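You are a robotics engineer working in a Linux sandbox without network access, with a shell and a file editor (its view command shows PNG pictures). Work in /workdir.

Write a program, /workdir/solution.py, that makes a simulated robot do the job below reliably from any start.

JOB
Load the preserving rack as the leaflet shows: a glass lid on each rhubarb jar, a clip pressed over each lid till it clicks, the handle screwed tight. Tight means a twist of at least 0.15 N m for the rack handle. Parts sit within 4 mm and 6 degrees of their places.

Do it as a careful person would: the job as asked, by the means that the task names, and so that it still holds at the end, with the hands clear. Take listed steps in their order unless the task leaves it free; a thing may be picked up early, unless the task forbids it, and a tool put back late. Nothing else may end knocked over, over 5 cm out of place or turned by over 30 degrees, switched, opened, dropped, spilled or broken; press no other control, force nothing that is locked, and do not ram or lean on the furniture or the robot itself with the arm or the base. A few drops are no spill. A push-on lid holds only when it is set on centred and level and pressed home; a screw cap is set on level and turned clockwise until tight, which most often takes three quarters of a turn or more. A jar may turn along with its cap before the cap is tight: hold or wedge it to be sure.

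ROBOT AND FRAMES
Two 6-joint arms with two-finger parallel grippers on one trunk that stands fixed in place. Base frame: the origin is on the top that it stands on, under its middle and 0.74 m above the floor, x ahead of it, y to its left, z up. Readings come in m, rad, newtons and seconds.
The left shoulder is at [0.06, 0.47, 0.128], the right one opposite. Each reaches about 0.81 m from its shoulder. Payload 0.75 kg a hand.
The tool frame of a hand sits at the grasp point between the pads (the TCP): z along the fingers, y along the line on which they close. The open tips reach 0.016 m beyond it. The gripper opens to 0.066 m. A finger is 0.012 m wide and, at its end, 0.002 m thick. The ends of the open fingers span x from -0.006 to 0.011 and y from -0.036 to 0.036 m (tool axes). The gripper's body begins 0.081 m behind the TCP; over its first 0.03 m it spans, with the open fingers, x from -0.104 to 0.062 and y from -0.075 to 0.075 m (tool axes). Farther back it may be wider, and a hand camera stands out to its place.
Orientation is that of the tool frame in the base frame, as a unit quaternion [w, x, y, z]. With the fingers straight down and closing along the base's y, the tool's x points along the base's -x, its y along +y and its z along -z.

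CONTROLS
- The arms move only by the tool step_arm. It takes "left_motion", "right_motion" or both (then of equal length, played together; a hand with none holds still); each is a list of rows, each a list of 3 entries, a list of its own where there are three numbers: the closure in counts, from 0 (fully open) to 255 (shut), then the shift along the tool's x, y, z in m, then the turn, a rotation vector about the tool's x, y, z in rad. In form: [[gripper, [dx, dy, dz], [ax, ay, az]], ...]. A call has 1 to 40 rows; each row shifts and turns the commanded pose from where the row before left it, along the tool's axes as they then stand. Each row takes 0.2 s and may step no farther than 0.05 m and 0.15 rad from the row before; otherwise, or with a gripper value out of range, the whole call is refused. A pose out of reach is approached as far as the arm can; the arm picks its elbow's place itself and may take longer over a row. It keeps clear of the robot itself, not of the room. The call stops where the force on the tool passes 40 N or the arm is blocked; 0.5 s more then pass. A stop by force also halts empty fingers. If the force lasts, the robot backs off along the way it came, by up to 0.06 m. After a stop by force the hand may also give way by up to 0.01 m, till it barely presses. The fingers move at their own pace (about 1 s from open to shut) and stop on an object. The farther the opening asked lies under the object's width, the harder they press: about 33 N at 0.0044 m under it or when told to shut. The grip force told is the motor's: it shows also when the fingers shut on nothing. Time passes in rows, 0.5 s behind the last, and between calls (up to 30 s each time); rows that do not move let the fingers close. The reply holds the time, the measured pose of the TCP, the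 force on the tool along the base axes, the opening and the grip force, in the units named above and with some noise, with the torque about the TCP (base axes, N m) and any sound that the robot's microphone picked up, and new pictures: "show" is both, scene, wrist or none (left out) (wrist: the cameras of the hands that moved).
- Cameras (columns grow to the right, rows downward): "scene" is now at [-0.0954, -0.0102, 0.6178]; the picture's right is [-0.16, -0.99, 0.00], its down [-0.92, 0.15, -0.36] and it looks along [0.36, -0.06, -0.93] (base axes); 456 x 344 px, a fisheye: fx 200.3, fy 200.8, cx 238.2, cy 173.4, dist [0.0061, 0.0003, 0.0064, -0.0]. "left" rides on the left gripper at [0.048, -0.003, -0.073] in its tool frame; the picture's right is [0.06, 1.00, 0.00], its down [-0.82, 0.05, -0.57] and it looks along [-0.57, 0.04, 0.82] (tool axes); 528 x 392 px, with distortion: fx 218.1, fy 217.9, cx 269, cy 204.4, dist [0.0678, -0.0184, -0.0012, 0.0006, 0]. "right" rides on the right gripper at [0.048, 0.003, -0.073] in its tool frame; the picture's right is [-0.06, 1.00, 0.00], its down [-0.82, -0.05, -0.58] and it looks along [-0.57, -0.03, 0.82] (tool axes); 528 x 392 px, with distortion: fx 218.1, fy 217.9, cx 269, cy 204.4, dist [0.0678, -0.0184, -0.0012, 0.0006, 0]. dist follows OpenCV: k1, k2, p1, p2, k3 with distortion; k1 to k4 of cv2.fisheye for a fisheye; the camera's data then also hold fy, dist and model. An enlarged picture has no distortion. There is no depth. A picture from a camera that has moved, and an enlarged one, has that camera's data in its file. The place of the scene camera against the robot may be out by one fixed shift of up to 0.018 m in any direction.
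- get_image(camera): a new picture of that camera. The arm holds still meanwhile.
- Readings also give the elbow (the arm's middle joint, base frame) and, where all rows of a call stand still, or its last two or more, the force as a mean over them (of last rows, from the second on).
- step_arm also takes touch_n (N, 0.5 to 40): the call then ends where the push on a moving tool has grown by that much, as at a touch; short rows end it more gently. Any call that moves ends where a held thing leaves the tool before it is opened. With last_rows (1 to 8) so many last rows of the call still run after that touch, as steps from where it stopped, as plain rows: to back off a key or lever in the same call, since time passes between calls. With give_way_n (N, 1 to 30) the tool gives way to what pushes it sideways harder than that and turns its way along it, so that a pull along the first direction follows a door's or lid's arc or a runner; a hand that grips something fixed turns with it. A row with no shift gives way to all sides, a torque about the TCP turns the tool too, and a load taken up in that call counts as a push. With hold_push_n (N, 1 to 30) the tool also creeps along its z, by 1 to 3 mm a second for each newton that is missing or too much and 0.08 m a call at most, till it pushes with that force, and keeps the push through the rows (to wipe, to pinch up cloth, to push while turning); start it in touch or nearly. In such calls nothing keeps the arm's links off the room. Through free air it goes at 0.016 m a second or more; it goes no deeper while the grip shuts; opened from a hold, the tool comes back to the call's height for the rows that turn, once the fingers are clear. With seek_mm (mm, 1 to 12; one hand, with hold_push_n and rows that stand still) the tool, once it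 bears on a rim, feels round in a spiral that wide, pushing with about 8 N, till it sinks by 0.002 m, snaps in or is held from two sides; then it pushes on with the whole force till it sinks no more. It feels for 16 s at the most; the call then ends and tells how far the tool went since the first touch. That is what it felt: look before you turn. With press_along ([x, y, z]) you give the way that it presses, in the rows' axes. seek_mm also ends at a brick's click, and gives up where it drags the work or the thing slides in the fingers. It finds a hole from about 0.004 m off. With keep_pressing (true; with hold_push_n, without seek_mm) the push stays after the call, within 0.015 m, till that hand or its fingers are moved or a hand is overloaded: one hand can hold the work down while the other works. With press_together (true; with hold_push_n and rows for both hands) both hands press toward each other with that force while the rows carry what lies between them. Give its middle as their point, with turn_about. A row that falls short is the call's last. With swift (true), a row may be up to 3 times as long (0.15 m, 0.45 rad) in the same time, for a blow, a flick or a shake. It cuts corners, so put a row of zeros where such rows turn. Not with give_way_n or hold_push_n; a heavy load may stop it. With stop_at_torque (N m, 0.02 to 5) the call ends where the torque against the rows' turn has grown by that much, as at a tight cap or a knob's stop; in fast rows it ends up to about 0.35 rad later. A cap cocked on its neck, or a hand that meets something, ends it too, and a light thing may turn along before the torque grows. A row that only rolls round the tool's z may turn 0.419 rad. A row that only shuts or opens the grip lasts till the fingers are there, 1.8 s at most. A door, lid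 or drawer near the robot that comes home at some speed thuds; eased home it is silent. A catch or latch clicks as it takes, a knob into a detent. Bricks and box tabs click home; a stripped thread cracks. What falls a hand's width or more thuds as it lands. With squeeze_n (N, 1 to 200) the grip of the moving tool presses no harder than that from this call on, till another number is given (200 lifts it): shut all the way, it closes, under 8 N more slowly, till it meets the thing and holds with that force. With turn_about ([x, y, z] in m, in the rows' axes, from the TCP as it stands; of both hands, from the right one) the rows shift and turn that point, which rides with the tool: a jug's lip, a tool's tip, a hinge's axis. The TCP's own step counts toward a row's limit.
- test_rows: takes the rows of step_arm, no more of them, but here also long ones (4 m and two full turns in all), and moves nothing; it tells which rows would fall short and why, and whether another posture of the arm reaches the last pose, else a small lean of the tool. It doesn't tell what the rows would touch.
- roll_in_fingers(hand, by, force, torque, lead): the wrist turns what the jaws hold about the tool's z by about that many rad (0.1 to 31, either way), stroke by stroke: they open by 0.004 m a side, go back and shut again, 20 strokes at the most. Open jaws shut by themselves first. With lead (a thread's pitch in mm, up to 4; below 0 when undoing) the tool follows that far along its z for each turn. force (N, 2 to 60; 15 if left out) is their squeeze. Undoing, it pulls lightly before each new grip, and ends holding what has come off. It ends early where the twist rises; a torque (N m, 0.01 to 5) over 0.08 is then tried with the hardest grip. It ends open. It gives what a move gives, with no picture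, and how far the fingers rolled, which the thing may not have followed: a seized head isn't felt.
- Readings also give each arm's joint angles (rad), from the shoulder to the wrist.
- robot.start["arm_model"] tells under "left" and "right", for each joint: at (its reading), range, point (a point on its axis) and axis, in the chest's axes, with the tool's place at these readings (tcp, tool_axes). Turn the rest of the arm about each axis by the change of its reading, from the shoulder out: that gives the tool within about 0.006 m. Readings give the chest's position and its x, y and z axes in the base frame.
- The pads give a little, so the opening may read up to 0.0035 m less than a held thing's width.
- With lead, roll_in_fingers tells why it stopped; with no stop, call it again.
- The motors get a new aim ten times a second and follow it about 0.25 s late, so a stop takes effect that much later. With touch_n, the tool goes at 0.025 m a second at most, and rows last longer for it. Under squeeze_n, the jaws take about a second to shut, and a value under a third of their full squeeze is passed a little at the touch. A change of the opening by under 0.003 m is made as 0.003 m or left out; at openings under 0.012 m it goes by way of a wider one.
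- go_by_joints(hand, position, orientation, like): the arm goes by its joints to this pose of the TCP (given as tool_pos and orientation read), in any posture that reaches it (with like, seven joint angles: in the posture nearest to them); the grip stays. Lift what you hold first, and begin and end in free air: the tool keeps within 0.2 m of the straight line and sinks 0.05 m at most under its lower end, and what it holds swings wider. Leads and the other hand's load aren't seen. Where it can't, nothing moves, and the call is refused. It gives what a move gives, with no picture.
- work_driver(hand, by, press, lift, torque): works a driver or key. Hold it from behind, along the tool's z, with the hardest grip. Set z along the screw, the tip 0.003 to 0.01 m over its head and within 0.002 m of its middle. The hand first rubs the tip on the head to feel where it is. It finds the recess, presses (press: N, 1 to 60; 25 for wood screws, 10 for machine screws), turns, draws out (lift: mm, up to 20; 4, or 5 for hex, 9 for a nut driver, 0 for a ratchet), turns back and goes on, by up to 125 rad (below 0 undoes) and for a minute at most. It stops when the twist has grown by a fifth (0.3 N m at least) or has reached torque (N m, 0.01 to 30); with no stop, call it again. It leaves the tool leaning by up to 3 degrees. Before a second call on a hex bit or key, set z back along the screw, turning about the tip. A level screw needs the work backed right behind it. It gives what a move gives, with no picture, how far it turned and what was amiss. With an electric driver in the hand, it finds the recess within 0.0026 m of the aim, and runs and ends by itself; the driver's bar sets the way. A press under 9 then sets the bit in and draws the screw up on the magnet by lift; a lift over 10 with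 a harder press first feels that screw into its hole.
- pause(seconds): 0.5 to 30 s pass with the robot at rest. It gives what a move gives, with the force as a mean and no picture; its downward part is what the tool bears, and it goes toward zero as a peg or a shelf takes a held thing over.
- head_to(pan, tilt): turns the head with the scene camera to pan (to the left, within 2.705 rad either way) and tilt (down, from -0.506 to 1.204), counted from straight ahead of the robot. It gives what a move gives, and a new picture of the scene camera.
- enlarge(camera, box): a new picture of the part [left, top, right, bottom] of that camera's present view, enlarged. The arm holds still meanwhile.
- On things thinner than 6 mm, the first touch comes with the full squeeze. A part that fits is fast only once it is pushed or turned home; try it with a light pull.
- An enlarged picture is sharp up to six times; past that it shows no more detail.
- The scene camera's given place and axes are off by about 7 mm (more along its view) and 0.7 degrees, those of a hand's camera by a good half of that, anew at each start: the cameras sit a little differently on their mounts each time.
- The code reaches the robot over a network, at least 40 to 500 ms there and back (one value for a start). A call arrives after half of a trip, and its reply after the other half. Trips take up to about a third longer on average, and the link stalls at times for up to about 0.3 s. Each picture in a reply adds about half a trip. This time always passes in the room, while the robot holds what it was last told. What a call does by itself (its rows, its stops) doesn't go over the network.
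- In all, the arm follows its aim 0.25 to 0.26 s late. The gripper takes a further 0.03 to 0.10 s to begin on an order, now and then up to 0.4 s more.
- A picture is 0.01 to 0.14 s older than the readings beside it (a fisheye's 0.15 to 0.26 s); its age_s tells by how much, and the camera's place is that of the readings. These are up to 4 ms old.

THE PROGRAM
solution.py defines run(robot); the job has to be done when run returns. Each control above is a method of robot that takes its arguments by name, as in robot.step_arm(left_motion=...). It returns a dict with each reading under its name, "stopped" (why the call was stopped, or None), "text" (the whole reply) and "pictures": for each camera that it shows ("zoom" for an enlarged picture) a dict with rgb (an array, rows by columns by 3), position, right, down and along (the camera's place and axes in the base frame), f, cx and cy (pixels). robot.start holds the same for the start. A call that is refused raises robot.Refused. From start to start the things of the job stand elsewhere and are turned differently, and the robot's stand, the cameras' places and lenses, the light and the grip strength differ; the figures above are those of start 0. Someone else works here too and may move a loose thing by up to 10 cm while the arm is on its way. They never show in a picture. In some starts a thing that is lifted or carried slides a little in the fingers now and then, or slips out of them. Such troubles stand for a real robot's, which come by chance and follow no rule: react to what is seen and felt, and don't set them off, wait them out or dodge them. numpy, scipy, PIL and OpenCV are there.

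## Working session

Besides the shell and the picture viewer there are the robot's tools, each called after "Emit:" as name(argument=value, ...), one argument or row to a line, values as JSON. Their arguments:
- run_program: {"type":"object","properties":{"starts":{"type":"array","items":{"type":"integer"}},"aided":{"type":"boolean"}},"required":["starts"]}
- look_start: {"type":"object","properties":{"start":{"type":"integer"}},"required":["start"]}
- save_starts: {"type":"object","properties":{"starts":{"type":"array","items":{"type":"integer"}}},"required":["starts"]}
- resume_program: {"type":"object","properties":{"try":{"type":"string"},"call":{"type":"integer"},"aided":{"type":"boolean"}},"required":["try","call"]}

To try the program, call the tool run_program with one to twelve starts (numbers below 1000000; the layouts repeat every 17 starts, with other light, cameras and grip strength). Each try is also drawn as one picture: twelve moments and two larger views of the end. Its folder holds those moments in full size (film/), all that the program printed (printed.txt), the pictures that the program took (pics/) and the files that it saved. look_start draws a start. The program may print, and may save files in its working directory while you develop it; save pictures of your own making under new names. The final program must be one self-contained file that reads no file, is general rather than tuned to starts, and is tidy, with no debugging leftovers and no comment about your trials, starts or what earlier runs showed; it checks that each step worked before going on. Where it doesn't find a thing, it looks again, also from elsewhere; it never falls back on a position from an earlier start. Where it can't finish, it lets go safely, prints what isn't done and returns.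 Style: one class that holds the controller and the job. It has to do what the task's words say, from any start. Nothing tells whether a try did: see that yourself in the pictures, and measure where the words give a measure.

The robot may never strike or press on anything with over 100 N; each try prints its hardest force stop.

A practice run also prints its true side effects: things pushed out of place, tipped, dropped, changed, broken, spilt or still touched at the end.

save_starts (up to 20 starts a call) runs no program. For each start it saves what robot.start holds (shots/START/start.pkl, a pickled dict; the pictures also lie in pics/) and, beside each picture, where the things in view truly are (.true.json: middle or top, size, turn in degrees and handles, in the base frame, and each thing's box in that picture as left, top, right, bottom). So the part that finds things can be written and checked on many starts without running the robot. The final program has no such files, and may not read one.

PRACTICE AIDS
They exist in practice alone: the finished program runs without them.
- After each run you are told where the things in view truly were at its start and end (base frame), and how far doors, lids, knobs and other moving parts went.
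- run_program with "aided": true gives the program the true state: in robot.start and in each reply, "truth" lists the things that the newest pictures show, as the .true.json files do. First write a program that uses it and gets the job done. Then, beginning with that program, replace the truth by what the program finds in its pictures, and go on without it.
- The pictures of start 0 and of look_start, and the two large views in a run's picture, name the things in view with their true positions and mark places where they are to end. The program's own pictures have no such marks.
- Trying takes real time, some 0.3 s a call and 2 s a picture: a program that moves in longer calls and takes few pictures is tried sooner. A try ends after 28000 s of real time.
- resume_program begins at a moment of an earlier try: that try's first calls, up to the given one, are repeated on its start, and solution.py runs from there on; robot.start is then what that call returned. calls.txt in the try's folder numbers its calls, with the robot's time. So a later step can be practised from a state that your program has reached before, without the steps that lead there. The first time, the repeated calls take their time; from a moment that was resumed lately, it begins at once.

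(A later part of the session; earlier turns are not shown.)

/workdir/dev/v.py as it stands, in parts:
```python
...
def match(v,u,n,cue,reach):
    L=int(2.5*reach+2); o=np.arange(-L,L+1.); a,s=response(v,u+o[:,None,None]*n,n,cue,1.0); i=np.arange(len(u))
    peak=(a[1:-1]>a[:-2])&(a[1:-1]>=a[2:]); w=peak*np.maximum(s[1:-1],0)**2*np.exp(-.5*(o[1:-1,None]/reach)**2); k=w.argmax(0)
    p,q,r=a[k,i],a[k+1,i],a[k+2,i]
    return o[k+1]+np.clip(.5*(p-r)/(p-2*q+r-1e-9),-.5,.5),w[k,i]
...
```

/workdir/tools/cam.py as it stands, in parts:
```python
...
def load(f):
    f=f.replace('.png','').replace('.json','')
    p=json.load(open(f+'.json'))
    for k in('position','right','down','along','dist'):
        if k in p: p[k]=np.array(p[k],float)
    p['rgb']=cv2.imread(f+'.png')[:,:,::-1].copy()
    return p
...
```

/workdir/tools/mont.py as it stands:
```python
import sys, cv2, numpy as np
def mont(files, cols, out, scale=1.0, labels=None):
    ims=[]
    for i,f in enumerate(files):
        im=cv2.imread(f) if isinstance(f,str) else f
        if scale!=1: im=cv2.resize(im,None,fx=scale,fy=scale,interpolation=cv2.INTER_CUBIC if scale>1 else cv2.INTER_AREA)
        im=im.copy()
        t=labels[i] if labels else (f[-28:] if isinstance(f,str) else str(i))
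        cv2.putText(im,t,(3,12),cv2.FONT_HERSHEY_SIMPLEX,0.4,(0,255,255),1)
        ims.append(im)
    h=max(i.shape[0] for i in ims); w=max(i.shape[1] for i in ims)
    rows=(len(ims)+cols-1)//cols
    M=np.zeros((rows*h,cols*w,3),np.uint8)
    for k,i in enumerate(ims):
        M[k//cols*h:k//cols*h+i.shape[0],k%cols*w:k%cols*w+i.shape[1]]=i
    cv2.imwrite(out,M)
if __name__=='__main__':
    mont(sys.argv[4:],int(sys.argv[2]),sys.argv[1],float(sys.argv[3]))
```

```bash
cd /workdir && cut -c1-170 runs/014_start3/notes.txt | sed 's/  */ /g' | sed -n '8,140p'
```

```text
10 glide [326. 415.3 5.4] err [-1.6 1.4 -3.2] trim [-2.8 -0.8 -1.7 0.1 3.5 -1.5] F [-3.3 2.8 -1.2]
11 glide [ 117.3 -4. -126.8] err [-1. -1. 0.] trim [-0.3 -1.3 -0.4 -1. -3.1 -1.3] F [-8.5 9.8 -3.1]
12 lens True [-1.4 2. -3. ]
13 locate rack shift [-6.3 3.2 -0.7] turn [-2.4 3.4 0. ] q 0.45 skew [0. 0. 0.]
14 locate rack shift [-0. -0. 0.] turn [-0.2 0.1 -0.1] q 0.45 skew [ 4.2 -0.4 0. ]
14 TRUE preserving rack [0.374, 0.111, 0.014] [0.0, 0.027] yaw 60.0 tilt 0 mine [374. 118.8 -0.5]
15 glide [ 116.4 -173.8 16.9] err [ 0.9 -0.4 -2. ] trim [-1.4 -2.3 -5.7 4.4 5.3 -0.5] F [-7.9 23.3 -7.4]
16 locate jar shift [3. 8. 3.1] turn [0.6 0.4 1.2] q 0.39 skew [ 4.3 -0.4 -0. ]
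17 glide [ -3.5 6. -34.9] err [-1.2 1.6 -2.4] trim [ -2.3 0.6 -19. -1.4 11.1 -0.5] F [ 3.3 -9.3 4.3]
18 locate jar shift [-0.9 -0.5 -0.9] turn [ 0.5 0.2 -0.1] q 0.42 skew [ 4.4 -0.8 0. ]
19 glide [ 1.5 -2.6 -9.8] err [-0.1 0.2 2.6] trim [ -2. 8.1 -24.1 -3.6 14.6 -0.9] F [ 2.5 -7. 5.6]
20 glide [ 0.1 -0.2 -29.2] err [-0.1 -1.6 -0.2] trim [ 0.2 10. -28.5 -1.8 18.3 0.9] F [ 3.3 -5.8 4.3]
21 glide [0.1 1.6 0. ] err [-0.7 -1. -0.5] trim [ 0.6 7.4 -25.6 2. 12. -1.4] F [-6.4 15.7 -1.5]
22 glide [0.7 1. 0. ] err [-0.4 0.5 -0.1] trim [ 0.3 8.3 -27.6 0.2 11.9 -1.7] F [-5.3 15.5 -1.5]
23 grip jar 0.0552 [ 0.3 0.6 -0.8] 0.6842851968019503
24 glide [ 0. 0. 16.] err [2.6 0.3 7.5] trim [-0.4 4.5 4.7 0.8 -6.6 -3.6] F [-3.9 10.8 -7.6]
25 held jar shift [ 0. -0. -0.8] turn [-0.1 0.1 0. ] q 0.45 skew [ 4.4 -1.1 0. ]
26 glide [-89.5 241.5 12.9] err [-2.1 -0.2 -7.2] trim [-0.5 -4.3 -8. 1.9 3. -1.4] F [10. -9.7 -3.7]
27 held jar shift [0.1 0.2 0.4] turn [-0.1 0.1 -0. ] q 0.49 skew [ 4.4 -1.1 0. ]
27 locate rack shift [ 1.8 -5.3 -1.1] turn [-0.1 -0.6 0.3] q 0.47 skew [ 4.4 -1.1 0. ]
28 glide [ 6.8 -2.8 0.5] err [-1.8 0.6 1. ] trim [ -2.5 1.3 -12.7 2.6 -0. -5.7] F [-9.7 9.6 -3.6]
29 glide [ 1.5 -0.4 0. ] err [ 1.4 -0.2 -0. ] trim [-0.9 -0.9 -9.4 0.7 2.3 -3.8] F [-7.3 7.4 -2.9]
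30 glide [-1.2 0.1 -0. ] err [-0.1 -0.3 -0.2] trim [ -0.6 -0.8 -10.2 1.4 2.8 -3.6] F [-9. 7.8 -4.3]
31 held jar shift [-0.1 -0.1 -0.3] turn [0. 0. 0.] q 0.50 skew [ 4.2 -0.8 0. ]
31 locate rack shift [-0.3 0.1 0.7] turn [-0.1 -0.1 -0. ] q 0.53 skew [ 4.2 -0.8 0. ]
32 glide [ -0.2 0.3 -11.5] err [0.7 0.4 1.8] trim [-0.7 -1.2 -3.3 -0.3 -4.1 4.5] F [ 2.4 -0.9 2.7]
33 glide [-0.6 -0.4 -0. ] err [-0.3 -0.9 -1.6] trim [ 0.7 -2.4 -7.3 1.4 0.7 -2.1] F [ 1.8 -1.7 1.7]
34 glide [0.2 0.8 0. ] err [-1. -0.1 -0.1] trim [ 0.4 -2.5 -7.5 2.1 -3.7 -4.2] F [-1.9 2.4 -0.4]
35 glide [0.9 0.1 0. ] err [-0.6 0.4 -0.3] trim [-0.1 -1.7 -9.8 0.9 -3.3 -4.6] F [-1.6 1.8 0.1]
36 glide [ 0.5 -0.4 -0. ] err [ 1.4 0.3 -0.3] trim [ 0.6 -2.8 -9. -1.7 3. -3.2] F [ 1.7 -2. 1.5]
37 glide [-1.3 -0.3 -0. ] err [-1.4 -0.3 -0.2] trim [ 0.2 -1.7 -11.6 0.8 -0.2 -4.3] F [-2.3 2.3 0.1]
38 glide [1.2 0.4 0. ] err [ 0. -0.3 -0.5] trim [ 0.3 -5.1 -8.3 1.9 -4.6 -4.7] F [-3. 2.8 -0.1]
38 TRUE rhubarb jar [0.358, 0.172, 0.066] [0.028, 0.104] yaw 38.0 tilt 0 mine [358.1 175.1 29.8]
38 TRUE preserving rack [0.374, 0.111, 0.014] [0.0, 0.027] yaw 60.0 tilt 0 mine [375.3 113.8 -1. ]
39 glide [ 0. 0. -28.8] err [ 0.8 -0.1 7.4] trim [ 0.3 -5.1 -8.3 1.9 -4.6 -4.7] F [-2.8 2.4 20.1]
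39 seated [ 0.4 -1. 3.4]
41 glide [-0.7 -0.3 45. ] err [2.4 0.7 2.8] trim [-1.5 -2.9 -1.8 2.4 -2.6 -4.6] F [ 0.4 2.3 -7.3]
42 locate rack shift [-0. 0.5 0.4] turn [ 0.2 -0.1 -0.1] q 0.47 skew [ 4.2 -0.7 0. ]
42 locate jar shift [-0.2 0.2 -0. ] turn [ 0.6 0.4 -0.2] q 0.48 skew [ 4. -0.8 0. ]
42 in cup [ 0.4 -1.2 2.9]
42 TRUE rhubarb jar [0.359, 0.171, 0.045] [0.007, 0.082] yaw 38.0 tilt 0 mine [358.8 174.2 8.3]
43 glide [ 231.6 -246.5 35.8] err [-1.5 -2. 2.4] trim [ 3.4 11.9 -21.6 -2.2 5.9 4.2] F [-3.8 24.6 -7. ]
44 locate jar shift [3.9 8. 2.8] turn [-0.2 0.1 0.1] q 0.43 skew [ 3.9 -1.2 0. ]
45 glide [ -0.5 7.2 -39.2] err [2.1 1.9 0.6] trim [-0.3 2.8 -3.1 -1. -0.5 0.9] F [ 4.5 -26.1 4. ]
46 locate jar shift [-0.3 -0.4 0.2] turn [-0.1 0. -0. ] q 0.46 skew [ 4.1 -1.1 0. ]
47 glide [ -0.3 -2.3 -11.7] err [-0.4 1. 1.9] trim [-2.8 5.7 -2.1 1.2 -3.9 -3.9] F [ 4.9 -22.1 2.5]
48 glide [ 0.4 -1. 0.1] err [-0.1 0.1 0.1] trim [-1.4 7.7 -5.2 -3.6 -1.5 -2.1] F [ 4.9 -18.5 2.9]
49 glide [ 3.6 -0.1 -28.5] err [-0.6 -2. -3. ] trim [ -0.7 9.1 -18.1 4.7 9.2 2.2] F [ 0.9 -5.4 4.1]
50 glide [0.6 2. 3. ] err [-1.8 -0.4 -3.6] trim [ 0.8 6.4 -24.3 2.1 8.2 0.9] F [-3.5 17.2 -3.1]
51 glide [1.8 0.4 3.6] err [0.8 0.5 2.6] trim [ 0.1 10.4 -23.4 1.6 10.4 0.4] F [-5. 22.9 -3.6]
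52 glide [-0.8 -0.5 -2.6] err [ 0.6 1.2 -0.3] trim [ -1.8 4.3 -12.7 1.2 3. 1.8] F [ 5.1 -23.9 0.2]
53 glide [-0.6 -1.2 -0.1] err [-1.4 -0.9 -0.3] trim [ -1.6 6.3 -17.4 4.6 0.4 -5.1] F [-1.1 3.1 -4.7]
54 glide [1.4 0.9 0.2] err [1.6 0.9 1.8] trim [ -2.2 6.2 -11.5 2.2 2.1 -7.1] F [ 3. -18.3 0.7]
55 grip jar 0.0552 [ 1.2 -1.4 1.3] 7.753990330245991
56 glide [ 0. 0. 16.] err [-1.5 0.5 -5.7] trim [ -2.7 4.6 -27. 1.1 10.9 -2.9] F [ 0.1 1.6 -8.5]
57 held jar shift [-0.7 -0.1 0.2] turn [-0. -0.2 0. ] q 0.49 skew [ 4.1 -1.1 0. ]
58 glide [ 50.7 352.1 25.6] err [1.9 0.8 0.1] trim [ -4.1 -5. -10.6 0.7 -0. -3.6] F [-11.9 9.3 -6. ]
59 held jar shift [ 0.1 0.3 -0.2] turn [ 0.1 0.1 -0. ] q 0.48 skew [ 4.1 -1.1 0. ]
59 locate rack shift [0.3 1.9 0.4] turn [-0.1 0.5 0.3] q 0.50 skew [ 4.1 -1.1 0. ]
60 glide [-2.5 0.9 -5.9] err [ 1.7 -0.7 -0.4] trim [-2.8 -8.2 -7. 1.2 4.1 0.9] F [ 7.3 -7.1 -4.3]
61 glide [-1.5 0.6 -0.2] err [-3.2 -0.1 0.2] trim [ -3.2 -2.5 -15.2 2. -2.1 -1.2] F [ 2.5 -3.5 -5.2]
62 glide [2.9 0.1 0.4] err [-0.1 0.2 0.1] trim [ -2.5 0.5 -19.9 -0.9 3.5 1.3] F [ 6.5 -4.1 -4.5]
63 held jar shift [-0.2 0.1 0.1] turn [ 0.1 0.1 -0. ] q 0.51 skew [ 4.3 -1.2 0. ]
63 locate rack shift [ 0.4 -0.1 -0.3] turn [-0. 0.4 -0.1] q 0.47 skew [ 4.3 -1.2 0. ]
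64 glide [ 0.8 0.2 -11.4] err [1.7 0.7 2.5] trim [ -5. 2.2 -15.1 2.6 5.1 -5.4] F [ 1.7 -2.5 2.4]
65 glide [-2.2 -0.5 -2.4] err [ 0.7 0.5 -1.3] trim [ -5.4 -2.9 -10.5 1.3 3.1 -4.7] F [ 15. -12.2 -2. ]
66 glide [-0.4 -0.4 -0.1] err [-0. -0.6 0.2] trim [ -5.4 -2.8 -10.5 4.6 2.6 -3.7] F [10.7 -8.9 -4.6]
67 glide [0. 0.6 0. ] err [-0.5 0.2 0.2] trim [ -6.5 -1.5 -11.9 6.2 1.5 -7.2] F [ 6.8 -5.7 -5.2]
68 glide [ 0.5 -0.1 0.1] err [ 0.8 0.5 -0.3] trim [ -6. -1.1 -13.6 2.7 8.2 -6.7] F [ 14. -11.9 -2. ]
69 glide [-0.9 -0.5 -0.1] err [-1.5 -0.1 0.3] trim [ -5.5 0.7 -15.1 1.4 2.3 -4.6] F [ 5.9 -4.6 -5.3]
70 glide [1.4 0. 0.2] err [ 1. -0.3 -0.1] trim [ -5.3 1.4 -17.2 2.9 9.9 -3.6] F [ 9.9 -8. -4.2]
70 TRUE rhubarb jar [0.437, 0.127, 0.067] [0.029, 0.105] yaw 89.0 tilt 1 mine [438.7 131.4 30.7]
70 TRUE preserving rack [0.374, 0.111, 0.014] [0.0, 0.027] yaw 60.0 tilt 0 mine [376.5 115.8 -0.5]
71 glide [ 0. 0. -29.1] err [ 1.2 -0.4 6.9] trim [ -5.3 1.4 -17.2 2.9 9.9 -3.6] F [ 2.5 -2.6 15. ]
71 seated [ 1.4 -2.3 2.9]
73 glide [-6.9 0.2 44.5] err [2.6 0.2 2.4] trim [-5.8 -7.3 5.4 3.4 -6. -4.9] F [-0.9 0.5 -7. ]
74 locate rack shift [ 0.5 -0.6 -0. ] turn [ 0.3 0.5 -0.4] q 0.50 skew [ 4.5 -1.4 0. ]
74 locate jar shift [-0.8 0.4 0.1] turn [ 0.3 -0.4 -0.1] q 0.54 skew [ 4.5 -1.8 0. ]
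74 in cup [-0.7 -1. 3.1]
74 TRUE rhubarb jar [0.437, 0.126, 0.045] [0.007, 0.082] yaw 89.0 tilt 0 mine [438.3 130.6 8.6]
75 glide [ 181.3 -229.2 20.3] err [ 1.6 -3.8 1. ] trim [ 0.6 -12.5 17.2 2. -10.1 -1.1] F [-7.6 18.8 -3.8]
76 locate jar shift [6.8 7.2 1.9] turn [-0.5 -1.1 0.8] q 0.53 skew [ 4.3 -1.7 0. ]
77 glide [ 15.3 11.8 -33.3] err [-1.3 2.3 2. ] trim [-3.9 -3. 5.1 6.5 -4.3 -6.2] F [-7.6 15.3 -0.7]
78 locate jar shift [ 0.8 -0.1 -0.2] turn [-0.3 -0.6 0. ] q 0.51 skew [ 3.8 -1.2 0. ]
79 glide [ 7.7 -1.7 -11.9] err [-0.5 -1.5 0.4] trim [-1.6 3. -6. 6.6 5.1 -6.3] F [-5.5 14.4 -0.1]
80 glide [0.5 1.5 0.3] err [1. 0.5 1.9] trim [-0.1 -0.1 5.9 -3.3 -2.7 5.1] F [-7.9 20.1 -3.2]
81 glide [-1. -0.5 -0.7] err [ 0.5 -1.3 0.4] trim [-0. -1.4 8.8 5.1 -3.2 -3.7] F [-2.2 6.6 1.1]
82 glide [-0.5 1.3 -0.3] err [-1.1 0.3 -0.9] trim [ 0.7 -0.9 7. -0.4 -7.6 4.6] F [-6. 12. -0.3]
83 glide [ 1.1 -0.3 0.7] err [ 2. 0.5 -1. ] trim [-0.4 -1.6 0.4 2.8 12.3 -0.3] F [ 3.2 -7.4 3.7]
84 glide [-2. -0.5 -1.3] err [-2. -0.5 -3.3] trim [-0.2 -2.8 -4.7 4.8 7.2 -5.6] F [ 1.2 -3.3 1.4]
85 glide [2. 0.5 1.3] err [-1.2 -0.4 -0.8] trim [ 0.9 -2.5 -5.3 2.8 1. -2.9] F [-5.3 12.7 -0.1]
86 glide [ 15.5 0.4 -19.1] err [-0.6 -0.5 1.3] trim [ 0.9 2.7 -11.2 5.9 2.7 -7.2] F [-10.1 20.9 -1.7]
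87 glide [ 0.6 0.5 -1.3] err [0.1 0.5 0.2] trim [ 0.2 -0.3 -3.5 4.9 -5.1 -5.8] F [-10. 20.5 -2.8]
88 grip jar 0.055 [0.5 0.1 0.2] 32.152166128519205
89 glide [ 0. 0. 16.] err [-1.3 1.2 -7.7] trim [ -0.3 -6.3 -14.4 -0.1 1.8 0. ] F [ 0.5 1.3 -9. ]
90 held jar shift [-0. 0. 0.6] turn [-0.3 0.4 0.2] q 0.48 skew [ 3.5 -0.8 0. ]
91 glide [-199.9 145.4 30.3] err [1.9 0.9 3.5] trim [-2.5 -4. -7. 0.4 -0.3 2. ] F [ 6.7 -11.6 -4.5]
92 held jar shift [ 0.5 0.2 -0. ] turn [-0. 0. 0.] q 0.48 skew [ 3.5 -0.8 0. ]
92 locate rack shift [ 4.5 8.2 -3.3] turn [ 1. -0.4 2.2] q 0.40 skew [ 3.5 -0.8 0. ]
93 glide [ -4.9 6.7 -12.7] err [0.2 0.3 2.1] trim [ -5.7 1.6 -8.1 9.9 3.2 -14.9] F [ 1.7 -1.7 3.3]
94 glide [-0.4 -0.2 -2.1] err [-0.3 0.5 0.3] trim [ -7.4 3.7 -10.1 11.4 4.9 -13.4] F [ 0.7 -0.6 2.3]
95 held jar shift [-0. -0.1 0.2] turn [-0. 0.1 0. ] q 0.49 skew [ 2.9 -1.2 0. ]
95 locate rack shift [ 0.9 -0.1 -0.3] turn [ 0.3 -0.3 0.2] q 0.43 skew [ 2.9 -1.2 0. ]
96 glide [ 1.1 -0.3 -11.5] err [-0.9 -1.5 -1.5] trim [ -5.1 2.3 -12.1 16.7 4.5 -15.8] F [ 1.4 -0.5 2.3]
97 glide [0.9 1.3 0.8] err [-0.4 -0.8 -0.9] trim [ -2.4 0.8 -12.6 14.4 2.8 -11. ] F [-1.8 3.4 -0.7]
98 glide [0.4 0.6 0.4] err [-0.4 -0.1 -0.4] trim [ 0.2 -0.4 -11.5 7.5 -2.8 -1.9] F [-1.1 5.1 -1.8]
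99 glide [ 0.5 -0.1 0.3] err [ 0.1 -0.2 -0.1] trim [ 0.1 -0.5 -11.8 9.3 -1.4 -7.5] F [-1. 2.6 0.1]
99 TRUE rhubarb jar [0.313, 0.094, 0.067] [0.029, 0.105] yaw 59.0 tilt 0 mine [320.8 105.4 26.4]
99 TRUE preserving rack [0.374, 0.111, 0.014] [0.0, 0.027] yaw 60.0 tilt 0 mine [381.6 124.5 -4.2]
100 glide [ 0. 0. -28.6] err [4.5 2.7 8.7] trim [ 0.1 -0.5 -11.8 9.3 -1.4 -7.5] F [-4. 5.2 17.5]
100 seated [ 6.1 -2.6 4.7]
102 glide [-23.2 -9.3 37.4] err [4.1 0.2 5.4] trim [ 1.9 0.4 2.1 -1.4 -5.9 5.1] F [ 5.9 -9.6 -3.4]
103 locate rack shift [ 1.4 1.7 -0.2] turn [ 0.2 -0.4 0.2] q 0.46 skew [ 2.7 -1.3 0. ]
103 locate jar shift [-7.6 4.5 -2.4] turn [ 0.3 -0.2 -0.2] q 0.48 skew [ 2.4 -1.3 0.1]
103 in cup [-2.5 0.3 2.5]
103 TRUE rhubarb jar [0.312, 0.095, 0.045] [0.007, 0.082] yaw 58.0 tilt 0 mine [319.3 107.3 4.1]
104 glide [ 245.4 -165.2 21.1] err [-0.1 1.3 -0.5] trim [-1.1 0.4 0.4 3.5 -4.3 -2.2] F [-3.5 16.8 -2.7]
105 locate jar shift [9.9 8.2 1.3] turn [-0.9 0.3 1.2] q 0.48 skew [ 2.2 -1.4 0.1]
106 glide [ 22.3 9.5 -26.9] err [-0.7 0.9 -0.8] trim [-2. 2.6 -6.2 1.4 -0.6 -3.4] F [-5.6 20. -2.9]
107 locate jar shift [-0.2 -0.8 -0.4] turn [-0.3 0.4 -0. ] q 0.49 skew [ 2.5 -0.9 0. ]
108 glide [ 8.8 -1.2 -8.4] err [0.7 0.4 0.7] trim [-2.6 2.4 -5.3 1.5 2.8 -0.4] F [-3.1 14.6 -0.4]
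109 glide [ 16.4 -0.4 -21. ] err [-2.3 0.1 -1.4] trim [ -2.8 13.5 -31.1 3. 17.5 -2.3] F [-5.6 22.6 -1.9]
110 glide [ 2.3 -0.1 1.4] err [0.2 0.4 0.4] trim [ -3.4 12.7 -28.1 3.4 15.3 -3. ] F [-5.6 23.3 -1.4]
111 grip jar 0.0547 [ 0.4 -0.1 0.4] 40.23247961142043
112 glide [ 0. 0. 16.] err [-0.6 -0.2 -4.4] trim [ -3.5 0.8 -13.8 3.7 -2.1 -1.6] F [-2.2 5.1 -9.3]
113 held jar shift [0.4 0. 0.2] turn [ 0.2 -0.8 -0.2] q 0.39 skew [ 2.7 -0.8 0. ]
114 glide [-88.4 317.2 23.4] err [3.1 0.1 1.7] trim [-5.5 -4.9 1.9 7. -4.9 -8.5] F [-0.8 1.1 -9.1]
115 held jar shift [-0.3 0.2 0.1] turn [ 0.2 0.2 -0.2] q 0.31 skew [ 2.7 -0.8 0. ]
115 locate rack shift [-11.3 1. -1.9] turn [ 1.4 0.4 -3.3] q 0.33 skew [ 2.7 -0.8 0. ]
116 glide [-9.7 -9.2 -9.9] err [ 0.4 -1.4 -0.8] trim [-3.4 -4.9 -1.3 5.3 1.8 -5.1] F [ 8. -14.3 -4.1]
117 glide [-0.6 1.1 0.5] err [-0.3 0. -0.9] trim [-4.3 -5.7 -1.5 9.2 1.9 -6.3] F [ 5.3 -10.1 -4.7]
118 held jar shift [-0. 0.2 -0.3] turn [-0. -0.1 0. ] q 0.30 skew [ 2.4 -1.6 0.1]
118 locate rack shift [ 2.5 0.5 -0.4] turn [ 0.6 -0.7 1. ] q 0.20 skew [ 2.4 -1.6 0.1]
```

```bash
cd /workdir && cut -c1-170 runs/014_start3/notes.txt | sed 's/  */ /g' | sed -n '141,$p' | grep -v glide; echo; sed 's/  */ /g' runs/014_start28/notes.txt | grep -E "grip|seated|in cup|on jar|STOP|SOUND"; sed 's/  */ /g' runs/014_start28/notes.txt | tail -32
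```

```text
122 TRUE rhubarb jar [0.388, 0.05, 0.069] [0.032, 0.107] yaw 145.0 tilt 0 mine [393.1 64.8 26.7]
122 TRUE preserving rack [0.374, 0.111, 0.014] [0.0, 0.027] yaw 60.0 tilt 0 mine [376. 126.6 -6.9]
123 seated [3.2 0.6 3.4]
126 locate rack shift [ 2. 1.2 -0.8] turn [0.4 1.6 1.7] q 0.34 skew [ 1.8 -1.6 0.1]
126 locate jar shift [-0.7 0.6 -0.7] turn [ 0.1 -0.8 0. ] q 0.40 skew [ 2.5 -2.4 0.1]
126 in cup [-1.4 0.3 2.7]
126 TRUE rhubarb jar [0.39, 0.05, 0.045] [0.007, 0.082] yaw 143.0 tilt 0 mine [395.1 66.4 1.5]
128 locate lid shift [-0.1 0.3 -0.7] turn [-0.3 0.1 -0. ] q 0.62 skew [ 2.1 -2.1 0.1]
130 locate lid shift [0.3 1.4 0.3] turn [-0.6 0.1 -0. ] q 0.61 skew [ 2.3 -2. 0.1]
136 grip lid 0.0545 [-0.1 0.7 0.3] 0.3465047400802389
138 held lid shift [-0.2 0.1 -0.6] turn [ 0.4 -0.6 0. ] q 0.60 skew [ 2.6 -1.9 0.1]
140 held lid shift [-0.1 0. 0.4] turn [ 0.2 -0.2 0. ] q 0.42 skew [ 2.6 -1.9 0.1]
140 locate rack shift [ -0.9 -14.1 6.3] turn [-0.7 0.4 -0.5] q 0.30 skew [ 2.6 -1.9 0.1]
148 held lid shift [0.2 0.2 0.2] turn [ 0.1 0. -0. ] q 0.40 skew [ 3.1 -1.7 0. ]
148 locate rack shift [0.2 0.2 0.6] turn [-0.3 0.7 -0.4] q 0.35 skew [ 3.1 -1.7 0. ]
152 TRUE glass lid [0.394, 0.048, 0.096] [0.087, 0.106] yaw 20.0 tilt 1 mine [395. 52.8 88.2]
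152 TRUE rhubarb jar [0.39, 0.05, 0.045] [0.007, 0.082] yaw 143.0 tilt 0 mine [394.9 52.9 8.3]
153 seated [ 4.5 -3.6 5.1]
156 locate rack shift [ 0.1 -0.1 0. ] turn [-0. 0.7 -0.1] q 0.39 skew [ 3.5 -1.9 0. ]
156 locate lid shift [-0.8 1.5 -1. ] turn [-0.5 -0.5 0. ] q 0.40 skew [ 3.9 -2.1 0. ]
156 on jar [ 2.8 -1.7 4. ]
156 TRUE glass lid [0.396, 0.047, 0.089] [0.07, 0.107] yaw 22.0 tilt 15 mine [398.2 51.1 81.4]
158 locate lid shift [ 1.1 1.8 -0.8] turn [-0.1 -0. -0. ] q 0.64 skew [ 3.8 -1.7 0. ]
160 locate lid shift [ 0.2 0.4 -0.1] turn [-0.3 -0.1 -0. ] q 0.63 skew [ 3.8 -1.7 0. ]
167 grip lid 0.0552 [-0.3 1. 0.9] 0.1461202211111044
169 held lid shift [-0.2 0.6 -0.3] turn [-0.1 -0.4 -0. ] q 0.63 skew [ 4. -1.5 0. ]
171 held lid shift [ 6.3 -0.4 -4.7] turn [ 0.2 -4.6 0. ] q 0.32 skew [ 4. -1.5 0. ]
171 locate rack shift [-4.2 2.8 -0.8] turn [ 0.2 -0.1 -0.9] q 0.39 skew [ 4. -1.5 0. ]
177 held lid shift [-5.3 0.1 5.3] turn [0. 3.6 0. ] q 0.43 skew [ 3.9 -1.6 0. ]
177 locate rack shift [ 0.3 0. -0.4] turn [0.3 0.2 0.3] q 0.37 skew [ 3.9 -1.6 0. ]
178 TRUE glass lid [0.312, 0.094, 0.094] [0.084, 0.104] yaw -1.0 tilt 2 mine [311.5 98.7 86.1]
178 TRUE rhubarb jar [0.313, 0.096, 0.045] [0.007, 0.082] yaw 61.0 tilt 0 mine [311.8 99.2 7. ]
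179 seated [ 2.1 -2.5 1.4]
182 locate rack shift [-0.6 -0.6 1.8] turn [-0.4 0.1 -0.3] q 0.39 skew [ 3.9 -1.8 0. ]
182 locate lid shift [-0.4 0. -0.9] turn [-0.1 0. -0. ] q 0.57 skew [ 4.1 -1.7 0. ]
182 on jar [ 2.3 -2.1 -1.3]
182 TRUE glass lid [0.313, 0.093, 0.085] [0.076, 0.094] yaw -1.0 tilt 0 mine [313.6 96.8 76.5]
184 locate clip shift [1.1 1.8 3.2] turn [-0.1 0.2 -1.2] q 0.54 skew [ 4.2 -1.6 0. ]
186 locate clip shift [-0.2 -0.7 -2.4] turn [-0.3 0.3 0.2] q 0.59 skew [ 4.2 -1.7 0. ]
194 grip clip 0.0189 [ 0.2 -0.2 -0.2] 5.882684234960443
196 held clip shift [0.9 0.2 0.4] turn [-0.2 0.8 0.1] q 0.43 skew [ 4.4 -1.9 0. ]
198 held clip shift [-0.9 -0.3 1. ] turn [ 0. -0.6 0.3] q 0.47 skew [ 4.4 -1.9 0. ]
198 locate rack shift [2. 1.3 0.3] turn [ 0. -0.5 -1. ] q 0.40 skew [ 4.4 -1.9 0. ]
201 held clip shift [-0.4 0.1 0.4] turn [-0.2 0.2 0.2] q 0.46 skew [ 4.2 -1.8 0. ]
201 locate rack shift [-0.1 0.1 0.3] turn [-0.1 -0.2 -0. ] q 0.40 skew [ 4.2 -1.8 0. ]
203 TRUE spring clip [0.39, 0.05, 0.123] [0.103, 0.143] yaw 60.0 tilt 1 mine [392.1 55.4 102.6]
203 TRUE rhubarb jar [0.39, 0.05, 0.045] [0.007, 0.082] yaw 144.0 tilt 0 mine [391.8 55.3 9.5]
204 press [ 0.6 -0.4 25.6] 0.0189
205 TRUE spring clip [0.39, 0.05, 0.117] [0.096, 0.137] yaw 60.0 tilt 1 mine [392.4 55. 96.1]
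206 press [ 0.8 -0.3 12.9] 0.0189
207 press [ 2.8 -3. 1. ] 0.0189
211 locate clip shift [-2.6 4.3 0.5] turn [-0.4 0.1 -0.6] q 0.63 skew [ 4.1 -1.6 0. ]
211 clip [0.2 1.5 1.5]
211 TRUE spring clip [0.391, 0.05, 0.092] [0.071, 0.112] yaw 59.0 tilt 5 mine [392. 56.9 72. ]

5 leaflet grip 0.0026
24 grip jar 0.0551 [-0.5 0.7 -0.1] 6.209218266336774
40 seated [ 0.7 -1.2 2.8]
43 in cup [ 0.5 -0.5 3.1]
50 grip jar 0.0551 [ 0.7 0.2 -0.2] 13.17917132385044
63 seated [ 0.1 -2. 2.6]
66 in cup [-0.1 -1.2 2.6]
73 grip jar 0.0548 [ 0.4 -0.3 -0.6] 34.94010837372458
86 seated [ 1.5 -0.8 1.3]
89 in cup [ 0.2 -0.7 2.5]
100 grip jar 0.0551 [-0.1 0.7 -0.7] 44.12943019482732
117 seated [ 0.7 -0.1 2.8]
120 in cup [-0.2 -0.6 2.7]
127 grip lid 0.0548 [ 0.1 0.6 -0.4] 0.1710147601696148
141 seated [-0.2 0.3 0.6]
144 on jar [-1.2 -0. -2.3]
155 grip lid 0.0548 [-0.2 -0.4 -0.3] 5.374128970413954
167 seated [ 0.1 -0.6 -2.3]
170 on jar [ 0.4 -0.6 -2.7]
178 grip clip 0.0189 [-0.8 0.3 -0.3] 10.15615318239711
170 locate lid shift [ 0.3 -0.3 -0.6] turn [-0.1 0. -0. ] q 0.64 skew [-3. -0.6 -0. ]
170 on jar [ 0.4 -0.6 -2.7]
170 TRUE glass lid [0.418, 0.123, 0.085] [0.076, 0.094] yaw 22.0 tilt 0 mine [420.1 122.3 72.8]
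171 glide [187.1 296.7 -27.7] err [ 1.5 -0.2 3.3] trim [ 7.2 -8.2 40. -4.7 -30. 10.9] F [-21.3 1.9 -4.3]
172 locate clip shift [-0.2 -1.5 0.1] turn [-0.1 0. -2.7] q 0.63 skew [-3. -0.6 -0. ]
173 glide [ 3.8 -5.7 -42.6] err [-0.8 -0.7 0.5] trim [ 8.2 -2.4 30.8 -4.5 -26.1 3.7] F [0.2 0.6 4.3]
174 locate clip shift [ 0.1 -0.2 -0.8] turn [-0.1 0.1 -0.2] q 0.61 skew [-3. -0.6 -0. ]
176 glide [ 1.8 0.1 -5.8] err [ 0.7 -0.1 1.6] trim [ 8.3 -2.3 35.5 -3.8 -27.7 5.5] F [-14.8 2.4 0.1]
177 glide [ 0.9 -1.4 -14.3] err [-0.8 0.2 -0.3] trim [ 7.9 2.2 26.1 -3.7 -22.8 6.5] F [2.2 0.8 6.2]
178 grip clip 0.0189 [-0.8 0.3 -0.3] 10.15615318239711
179 glide [ 0. 0. 16.] err [ 2. -0.2 5.8] trim [ 8.6 -3.2 40. -4.6 -40. 8.9] F [13.1 -1.4 -1. ]
180 held clip shift [0.7 0.3 0.3] turn [-0. 0.8 -0.4] q 0.45 skew [-2.9 -0.6 -0. ]
181 glide [ 82.3 -428.8 86.3] err [ 0.9 1.2 -2.8] trim [ 6.2 -10.7 40. -5. -39.7 3. ] F [-7.1 11.1 -2.9]
182 held clip shift [-0.4 0.1 0.6] turn [-0.2 0.1 0.3] q 0.45 skew [-2.9 -0.6 -0. ]
182 locate rack shift [ 2.5 -2.5 -0.2] turn [ 0.1 -0.3 0.4] q 0.57 skew [-2.9 -0.6 -0. ]
183 glide [ 2. -1. -2.9] err [ 0.1 0.1 -0.4] trim [ 5. -8.8 35.2 -2.8 -33. -3.4] F [0.1 0.1 3.9]
184 held clip shift [-0.1 -0.2 -0.1] turn [0. 0.4 0. ] q 0.48 skew [-3.1 -0.5 -0. ]
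184 locate rack shift [-0. -0.4 0. ] turn [ 0. -0.2 -0.1] q 0.57 skew [-3.1 -0.5 -0. ]
185 glide [ -0. -0.3 -10.7] err [-0.3 0.1 -1.6] trim [ 5.2 -7.4 27.3 -4.1 -24.4 1.7] F [ 1.4 -1.1 3.3]
185 TRUE spring clip [0.345, 0.069, 0.119] [0.099, 0.14] yaw 38.0 tilt 3 mine [347.7 68.6 97. ]
185 TRUE rhubarb jar [0.345, 0.069, 0.045] [0.007, 0.082] yaw 170.0 tilt 0 mine [347.7 68.3 6.6]
186 glide [ 0. 0. -10.] err [-0.2 -0.2 2.2] trim [ 5.2 -7.4 27.3 -4.1 -24.4 1.7] F [ 1.3 -1.4 4. ]
186 press [-0.2 0.1 21.6] 0.0189
187 TRUE spring clip [0.345, 0.069, 0.111] [0.091, 0.132] yaw 38.0 tilt 3 mine [347.5 68.4 89.2]
188 glide [ 0. 0. -13.] err [-0.2 0.2 2.2] trim [ 5.2 -7.4 27.3 -4.1 -24.4 1.7] F [ 1. -0.8 4.1]
188 press [-0.1 0.3 10.8] 0.0189
189 glide [ 0. 0. -16.] err [-0.1 0.1 5.1] trim [ 5.2 -7.4 27.3 -4.1 -24.4 1.7] F [ 2.1 -1.2 8.7]
189 press [ 0.1 0.2 -0.1] 0.0189
191 glide [-9.6 -0.1 44. ] err [ 0.6 -0.2 0.4] trim [ 7.5 -9.2 31.2 -8.8 -26.8 0.5] F [ 1.2 -0.9 -6.6]
193 locate clip shift [-2. 0.5 0.7] turn [-0. 0. 0.9] q 0.61 skew [-3.2 -0.5 -0. ]
193 clip [-1.8 0.8 0.6]
193 TRUE spring clip [0.345, 0.069, 0.09] [0.07, 0.11] yaw 39.0 tilt 0 mine [345.9 69.1 68.2]
```

```bash
cd /workdir && python3 tools/mont.py view/a.png 3 0.6 runs/014_start3/v{118_locate_rack,126_locate_rack,148_locate_rack,156_locate_lid,171_held_lid,201_locate_rack}.jpg runs/014_start28/v{184_locate_rack,184_held_clip,193_locate_clip}.jpg
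```

```text
(no output)
```

View /workdir/view/a.png

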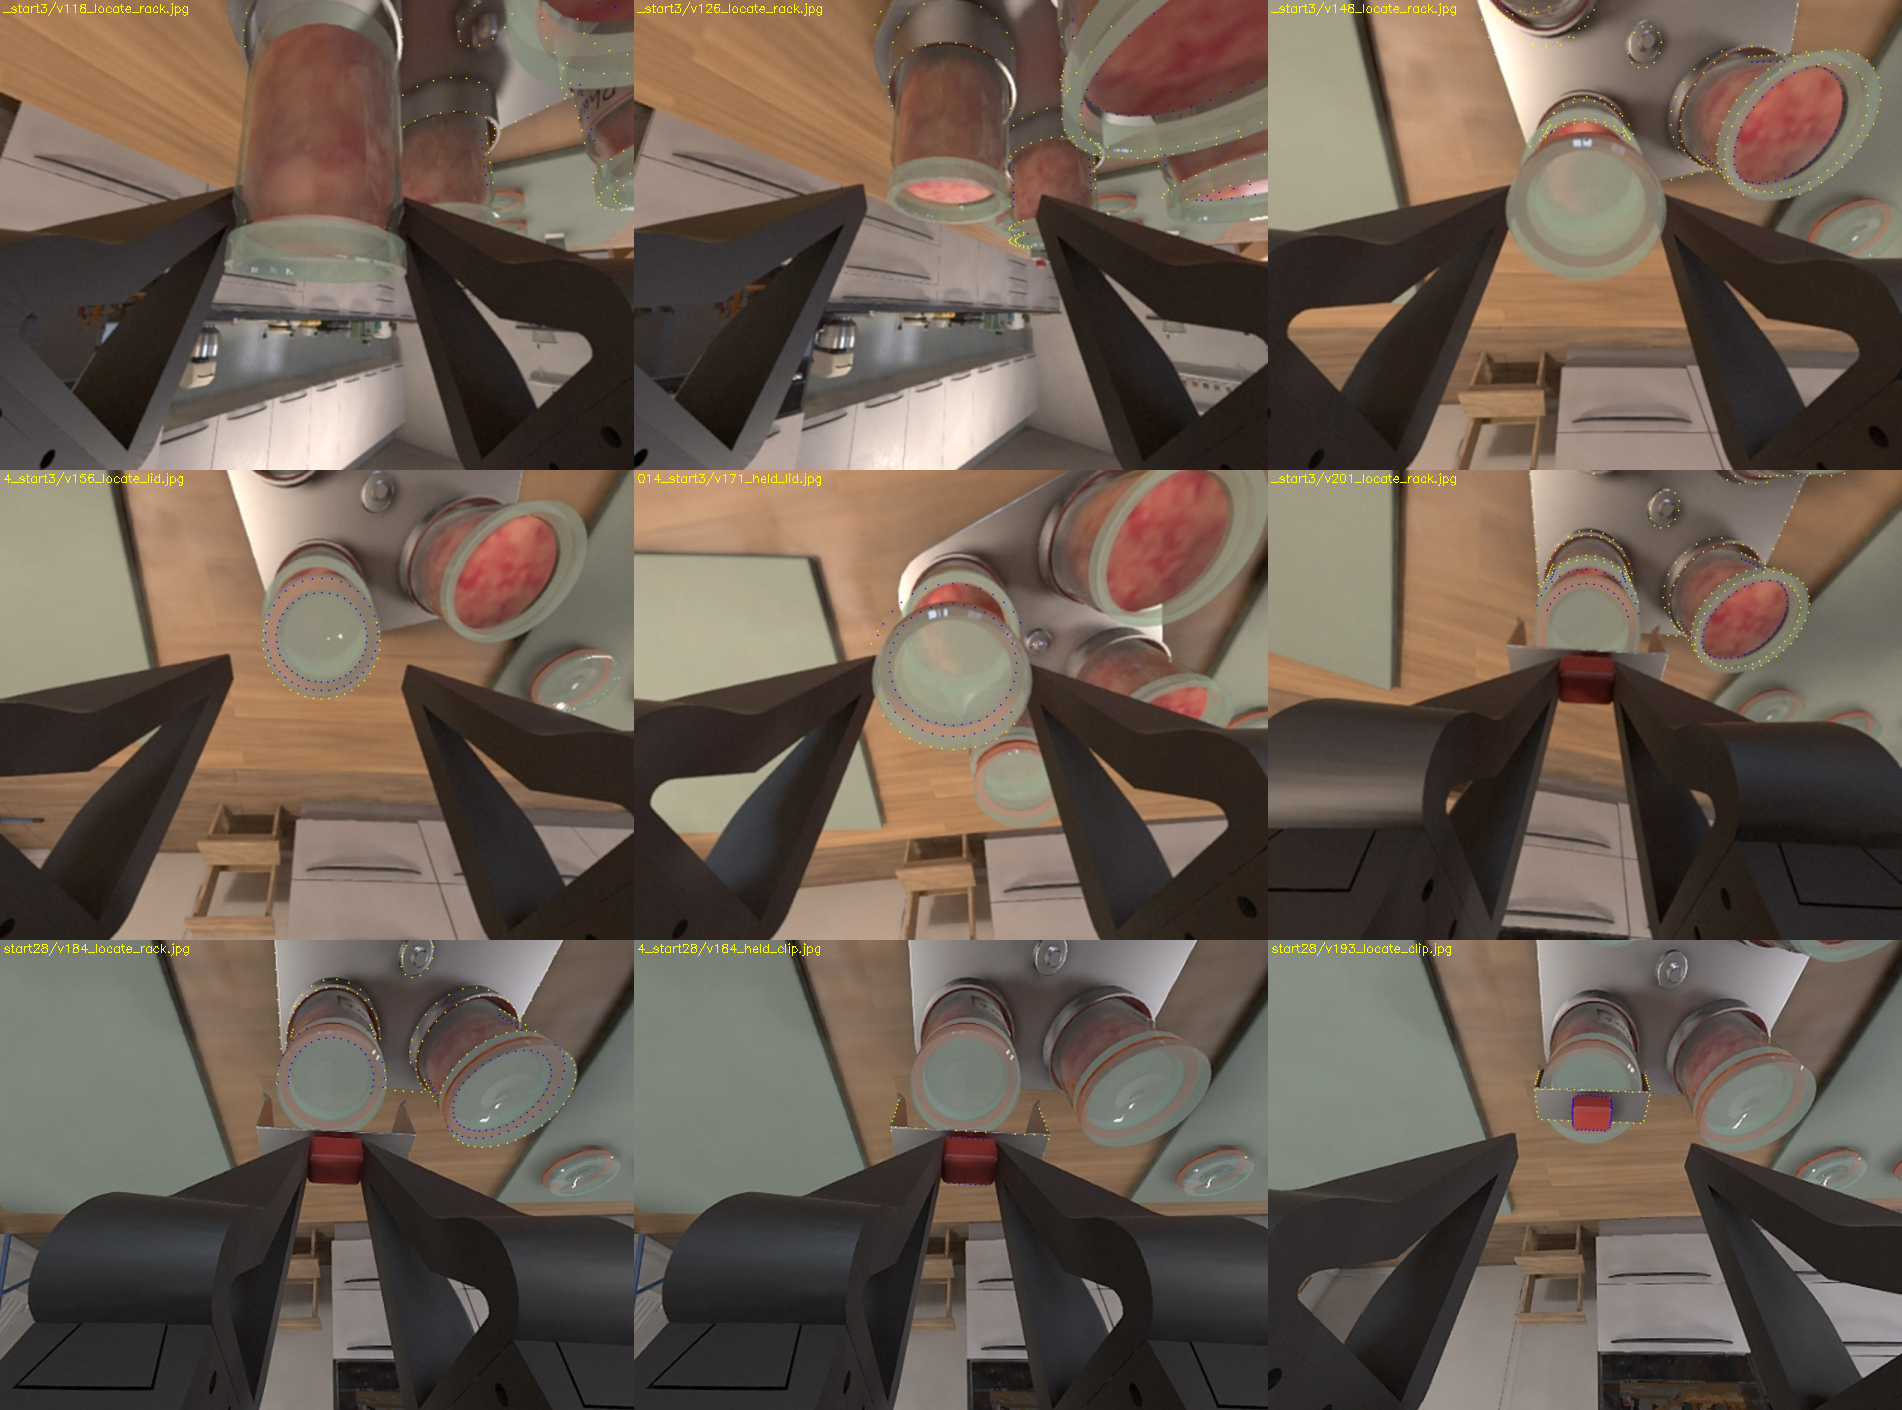

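```bash
cd /workdir && python3 - <<'E'
import pickle,re,collections
for n in(3,28):
    L=pickle.load(open(f'runs/014_start{n}/log.pkl','rb')); C=collections.OrderedDict()
    for i,(c,k,r,p) in enumerate(L):
        for l in r['text'].split('\n'):
            if not re.match(r'(left|right)_|time_s|chest|head pan|left joints allow',l): C.setdefault(re.sub(r'[-\d.]+','#',l)[:150],[]).append((i+1,l))
    for k,v in C.items(): print(n,len(v),[x[0] for x in v[:12]],v[0][1][:260])
E
sed 's/  */ /g' runs/014_start28/notes.txt | grep glide | awk 'NR%4==0' | cut -c1-110 | head -40
```

```text
3 47 [2, 12, 13, 14, 16, 18, 25, 27, 31, 42, 44, 46] taken
28 47 [2, 12, 13, 14, 16, 18, 26, 28, 32, 43, 45, 47] taken
28 1 [8] left hand out of reach, approached as far as the arm can: row 4 (row 4: joint 6 at its end (1 is at the shoulder); short by 0.007 m and 0.0 rad)
7 glide [ 387.8 -182.4 2.3] err [ 1.8 -1.5 -2.5] trim [-0.9 -7.4 -0.5 5.3 1.1 -1.2] F [ 11. 7.1 -10.2]
15 glide [ 150.3 -159.3 14.7] err [ 4.9 0.9 -1.8] trim [ 2.7 -28.5 40. -0.2 -40. -1.7] F [-7.3 21. -5.8]
21 glide [ 1.9 -0.8 -27.3] err [1.3 1.2 3.9] trim [ 1.4 -11.7 40. -3.2 -35.7 -0.8] F [ 1.6 -2. 4.8]
27 glide [-97.3 268.5 24.1] err [-2.2 -1.2 -0.4] trim [ 7.4 -10.6 27.1 -3.3 -32.3 2.5] F [ 7.7 -8.1 -5.9]
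33 glide [ 1.1 0.5 -9.9] err [-0.8 0.3 1.6] trim [ 5.5 2.7 19. -4.7 -27. 2. ] F [ 0.4 -1.4 2.5]
37 glide [-0.5 -0.2 -0.1] err [ 0.5 0.2 -0.1] trim [ 4.9 -4.1 17. -7.2 -25.4 3.1] F [-0.9 0.1 0.2]
42 glide [-5.9 0.3 44.6] err [ 3. -0.1 4.3] trim [ 5.2 -1.4 27.1 -6.1 -31.5 1.1] F [ 0.4 -0.8 -6.1]
49 glide [ 4.8 -0.2 -27.6] err [-0. 0.8 -0.2] trim [ 3.1 -4.8 27.7 -1.4 -21.9 -3.1] F [ 0.3 -1.6 4.2]
56 glide [-0.3 0.4 -2.5] err [-0.3 -0.4 0. ] trim [ 4.4 -1. 19.6 0.9 -28.3 -0.7] F [ 0.5 -1. 2.4]
61 glide [0.1 0.8 0. ] err [0.1 1.5 0.2] trim [ 4.2 -1.4 19.4 -11.7 -29.9 9.6] F [ 0.6 -1.3 1.5]
67 glide [251.6 -89.2 26.4] err [ 1.1 -0.9 0.1] trim [ 5.3 -5.2 32.1 0.2 -30.5 -2.3] F [-5.6 16.8 -3. ]
74 glide [ 0. 0. 16.] err [-0.1 -0.6 -4.2] trim [ 5.4 -20.8 40. 2.7 -40. -4.8] F [-0.7 0.3 -8.1]
80 glide [0.3 1.8 0.7] err [-0.1 -0.3 -0.7] trim [ 8.7 -0.4 17.7 12.9 -26.1 -19. ] F [0. 1.3 0.7]
85 glide [-0.2 0.5 0. ] err [ 0. -0. -0.4] trim [ 3. 1.8 11.6 19.3 -15.1 -24.2] F [-1.4 -1.2 -0.4]
92 glide [ 28.4 -4.8 -33. ] err [-0.2 0.3 -0.7] trim [ 3.6 -1.5 21.7 -2.5 -23.5 -2. ] F [-4.6 19.2 -0.7]
97 glide [-0.8 -0.9 -0.8] err [ 0.9 -0.8 0.7] trim [ 2.1 -6.9 36.3 2.9 -23.6 -12.2] F [-0.8 3. 3.2]
103 glide [-169.5 269.8 28.2] err [ 0.5 -0.9 -3.5] trim [ 2.9 -13.2 25. 1. -18.5 -20.1] F [ 0.5 -0.8 -9. ]
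108 glide [0.9 0.5 0.6] err [ 0.3 -0.3 -0.8] trim [ 2.5 -6.5 18.6 2.5 -15.4 -16.6] F [-0.3 -1.2 0.5]
113 glide [1.5 0.1 2.4] err [ 0.4 -0.5 2. ] trim [ 5.2 -4.9 20.3 3.4 -19.6 -19. ] F [-3.6 14.6 -1.9]
117 glide [ 0. 0. -28.7] err [ 0.8 -0.4 6.8] trim [ 4.7 -4. 13.3 0.1 -12.3 -15.7] F [-0.8 -1.6 6.1]
125 glide [ -1.2 0.3 -10.1] err [0.2 0.1 0.6] trim [ 6.3 1.4 27.3 -2.1 -27.2 -2.2] F [ 1.8 -0.6 4.5]
132 glide [ -1.2 2. -10.1] err [-0.2 -0.2 1.7] trim [ 6.6 -5.3 29.1 -2.6 -27.2 5.6] F [-0.2 -0.3 3. ]
137 glide [-0.2 -0.3 2.7] err [0.7 0.5 1.6] trim [ 4.4 -10.3 33.5 -2.9 -33.8 -2.4] F [-3. 3. -6.3]
141 glide [ 0. 0. -16.] err [-1.4 0.1 4.6] trim [ 4.3 -5.9 31.3 -4.7 -26. 0.4] F [ 1.7 -5.1 14.7]
149 glide [ 0.9 -0. -6.4] err [-0.2 1.2 -0.5] trim [ 5.3 -3.9 33.4 -2.2 -27.7 4.8] F [-2.8 1.1 2.4]
153 glide [ 0.8 0.7 -14.7] err [ 0.1 -0.8 2.7] trim [ 6.3 -0. 27.7 -3.2 -25.1 2.6] F [ 3.1 -1.1 3.9]
160 glide [-4.4 1. -3.7] err [-0. -1.1 -0.9] trim [ 9.9 -13. 34.7 -3.4 -32.1 2.1] F [ 11.1 -11.8 -0.2]
164 glide [-0.6 -0.5 -0.1] err [-0.5 -0. 0.1] trim [ 6.8 -7.5 26.3 -6. -25.4 1.9] F [ 8.9 -8.7 -2.8]
171 glide [187.1 296.7 -27.7] err [ 1.5 -0.2 3.3] trim [ 7.2 -8.2 40. -4.7 -30. 10.9] F [-21.3 1.9 -4.3]
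179 glide [ 0. 0. 16.] err [ 2. -0.2 5.8] trim [ 8.6 -3.2 40. -4.6 -40. 8.9] F [13.1 -1.4 -1. ]
186 glide [ 0. 0. -10.] err [-0.2 -0.2 2.2] trim [ 5.2 -7.4 27.3 -4.1 -24.4 1.7] F [ 1.3 -1.4 4. ]
```

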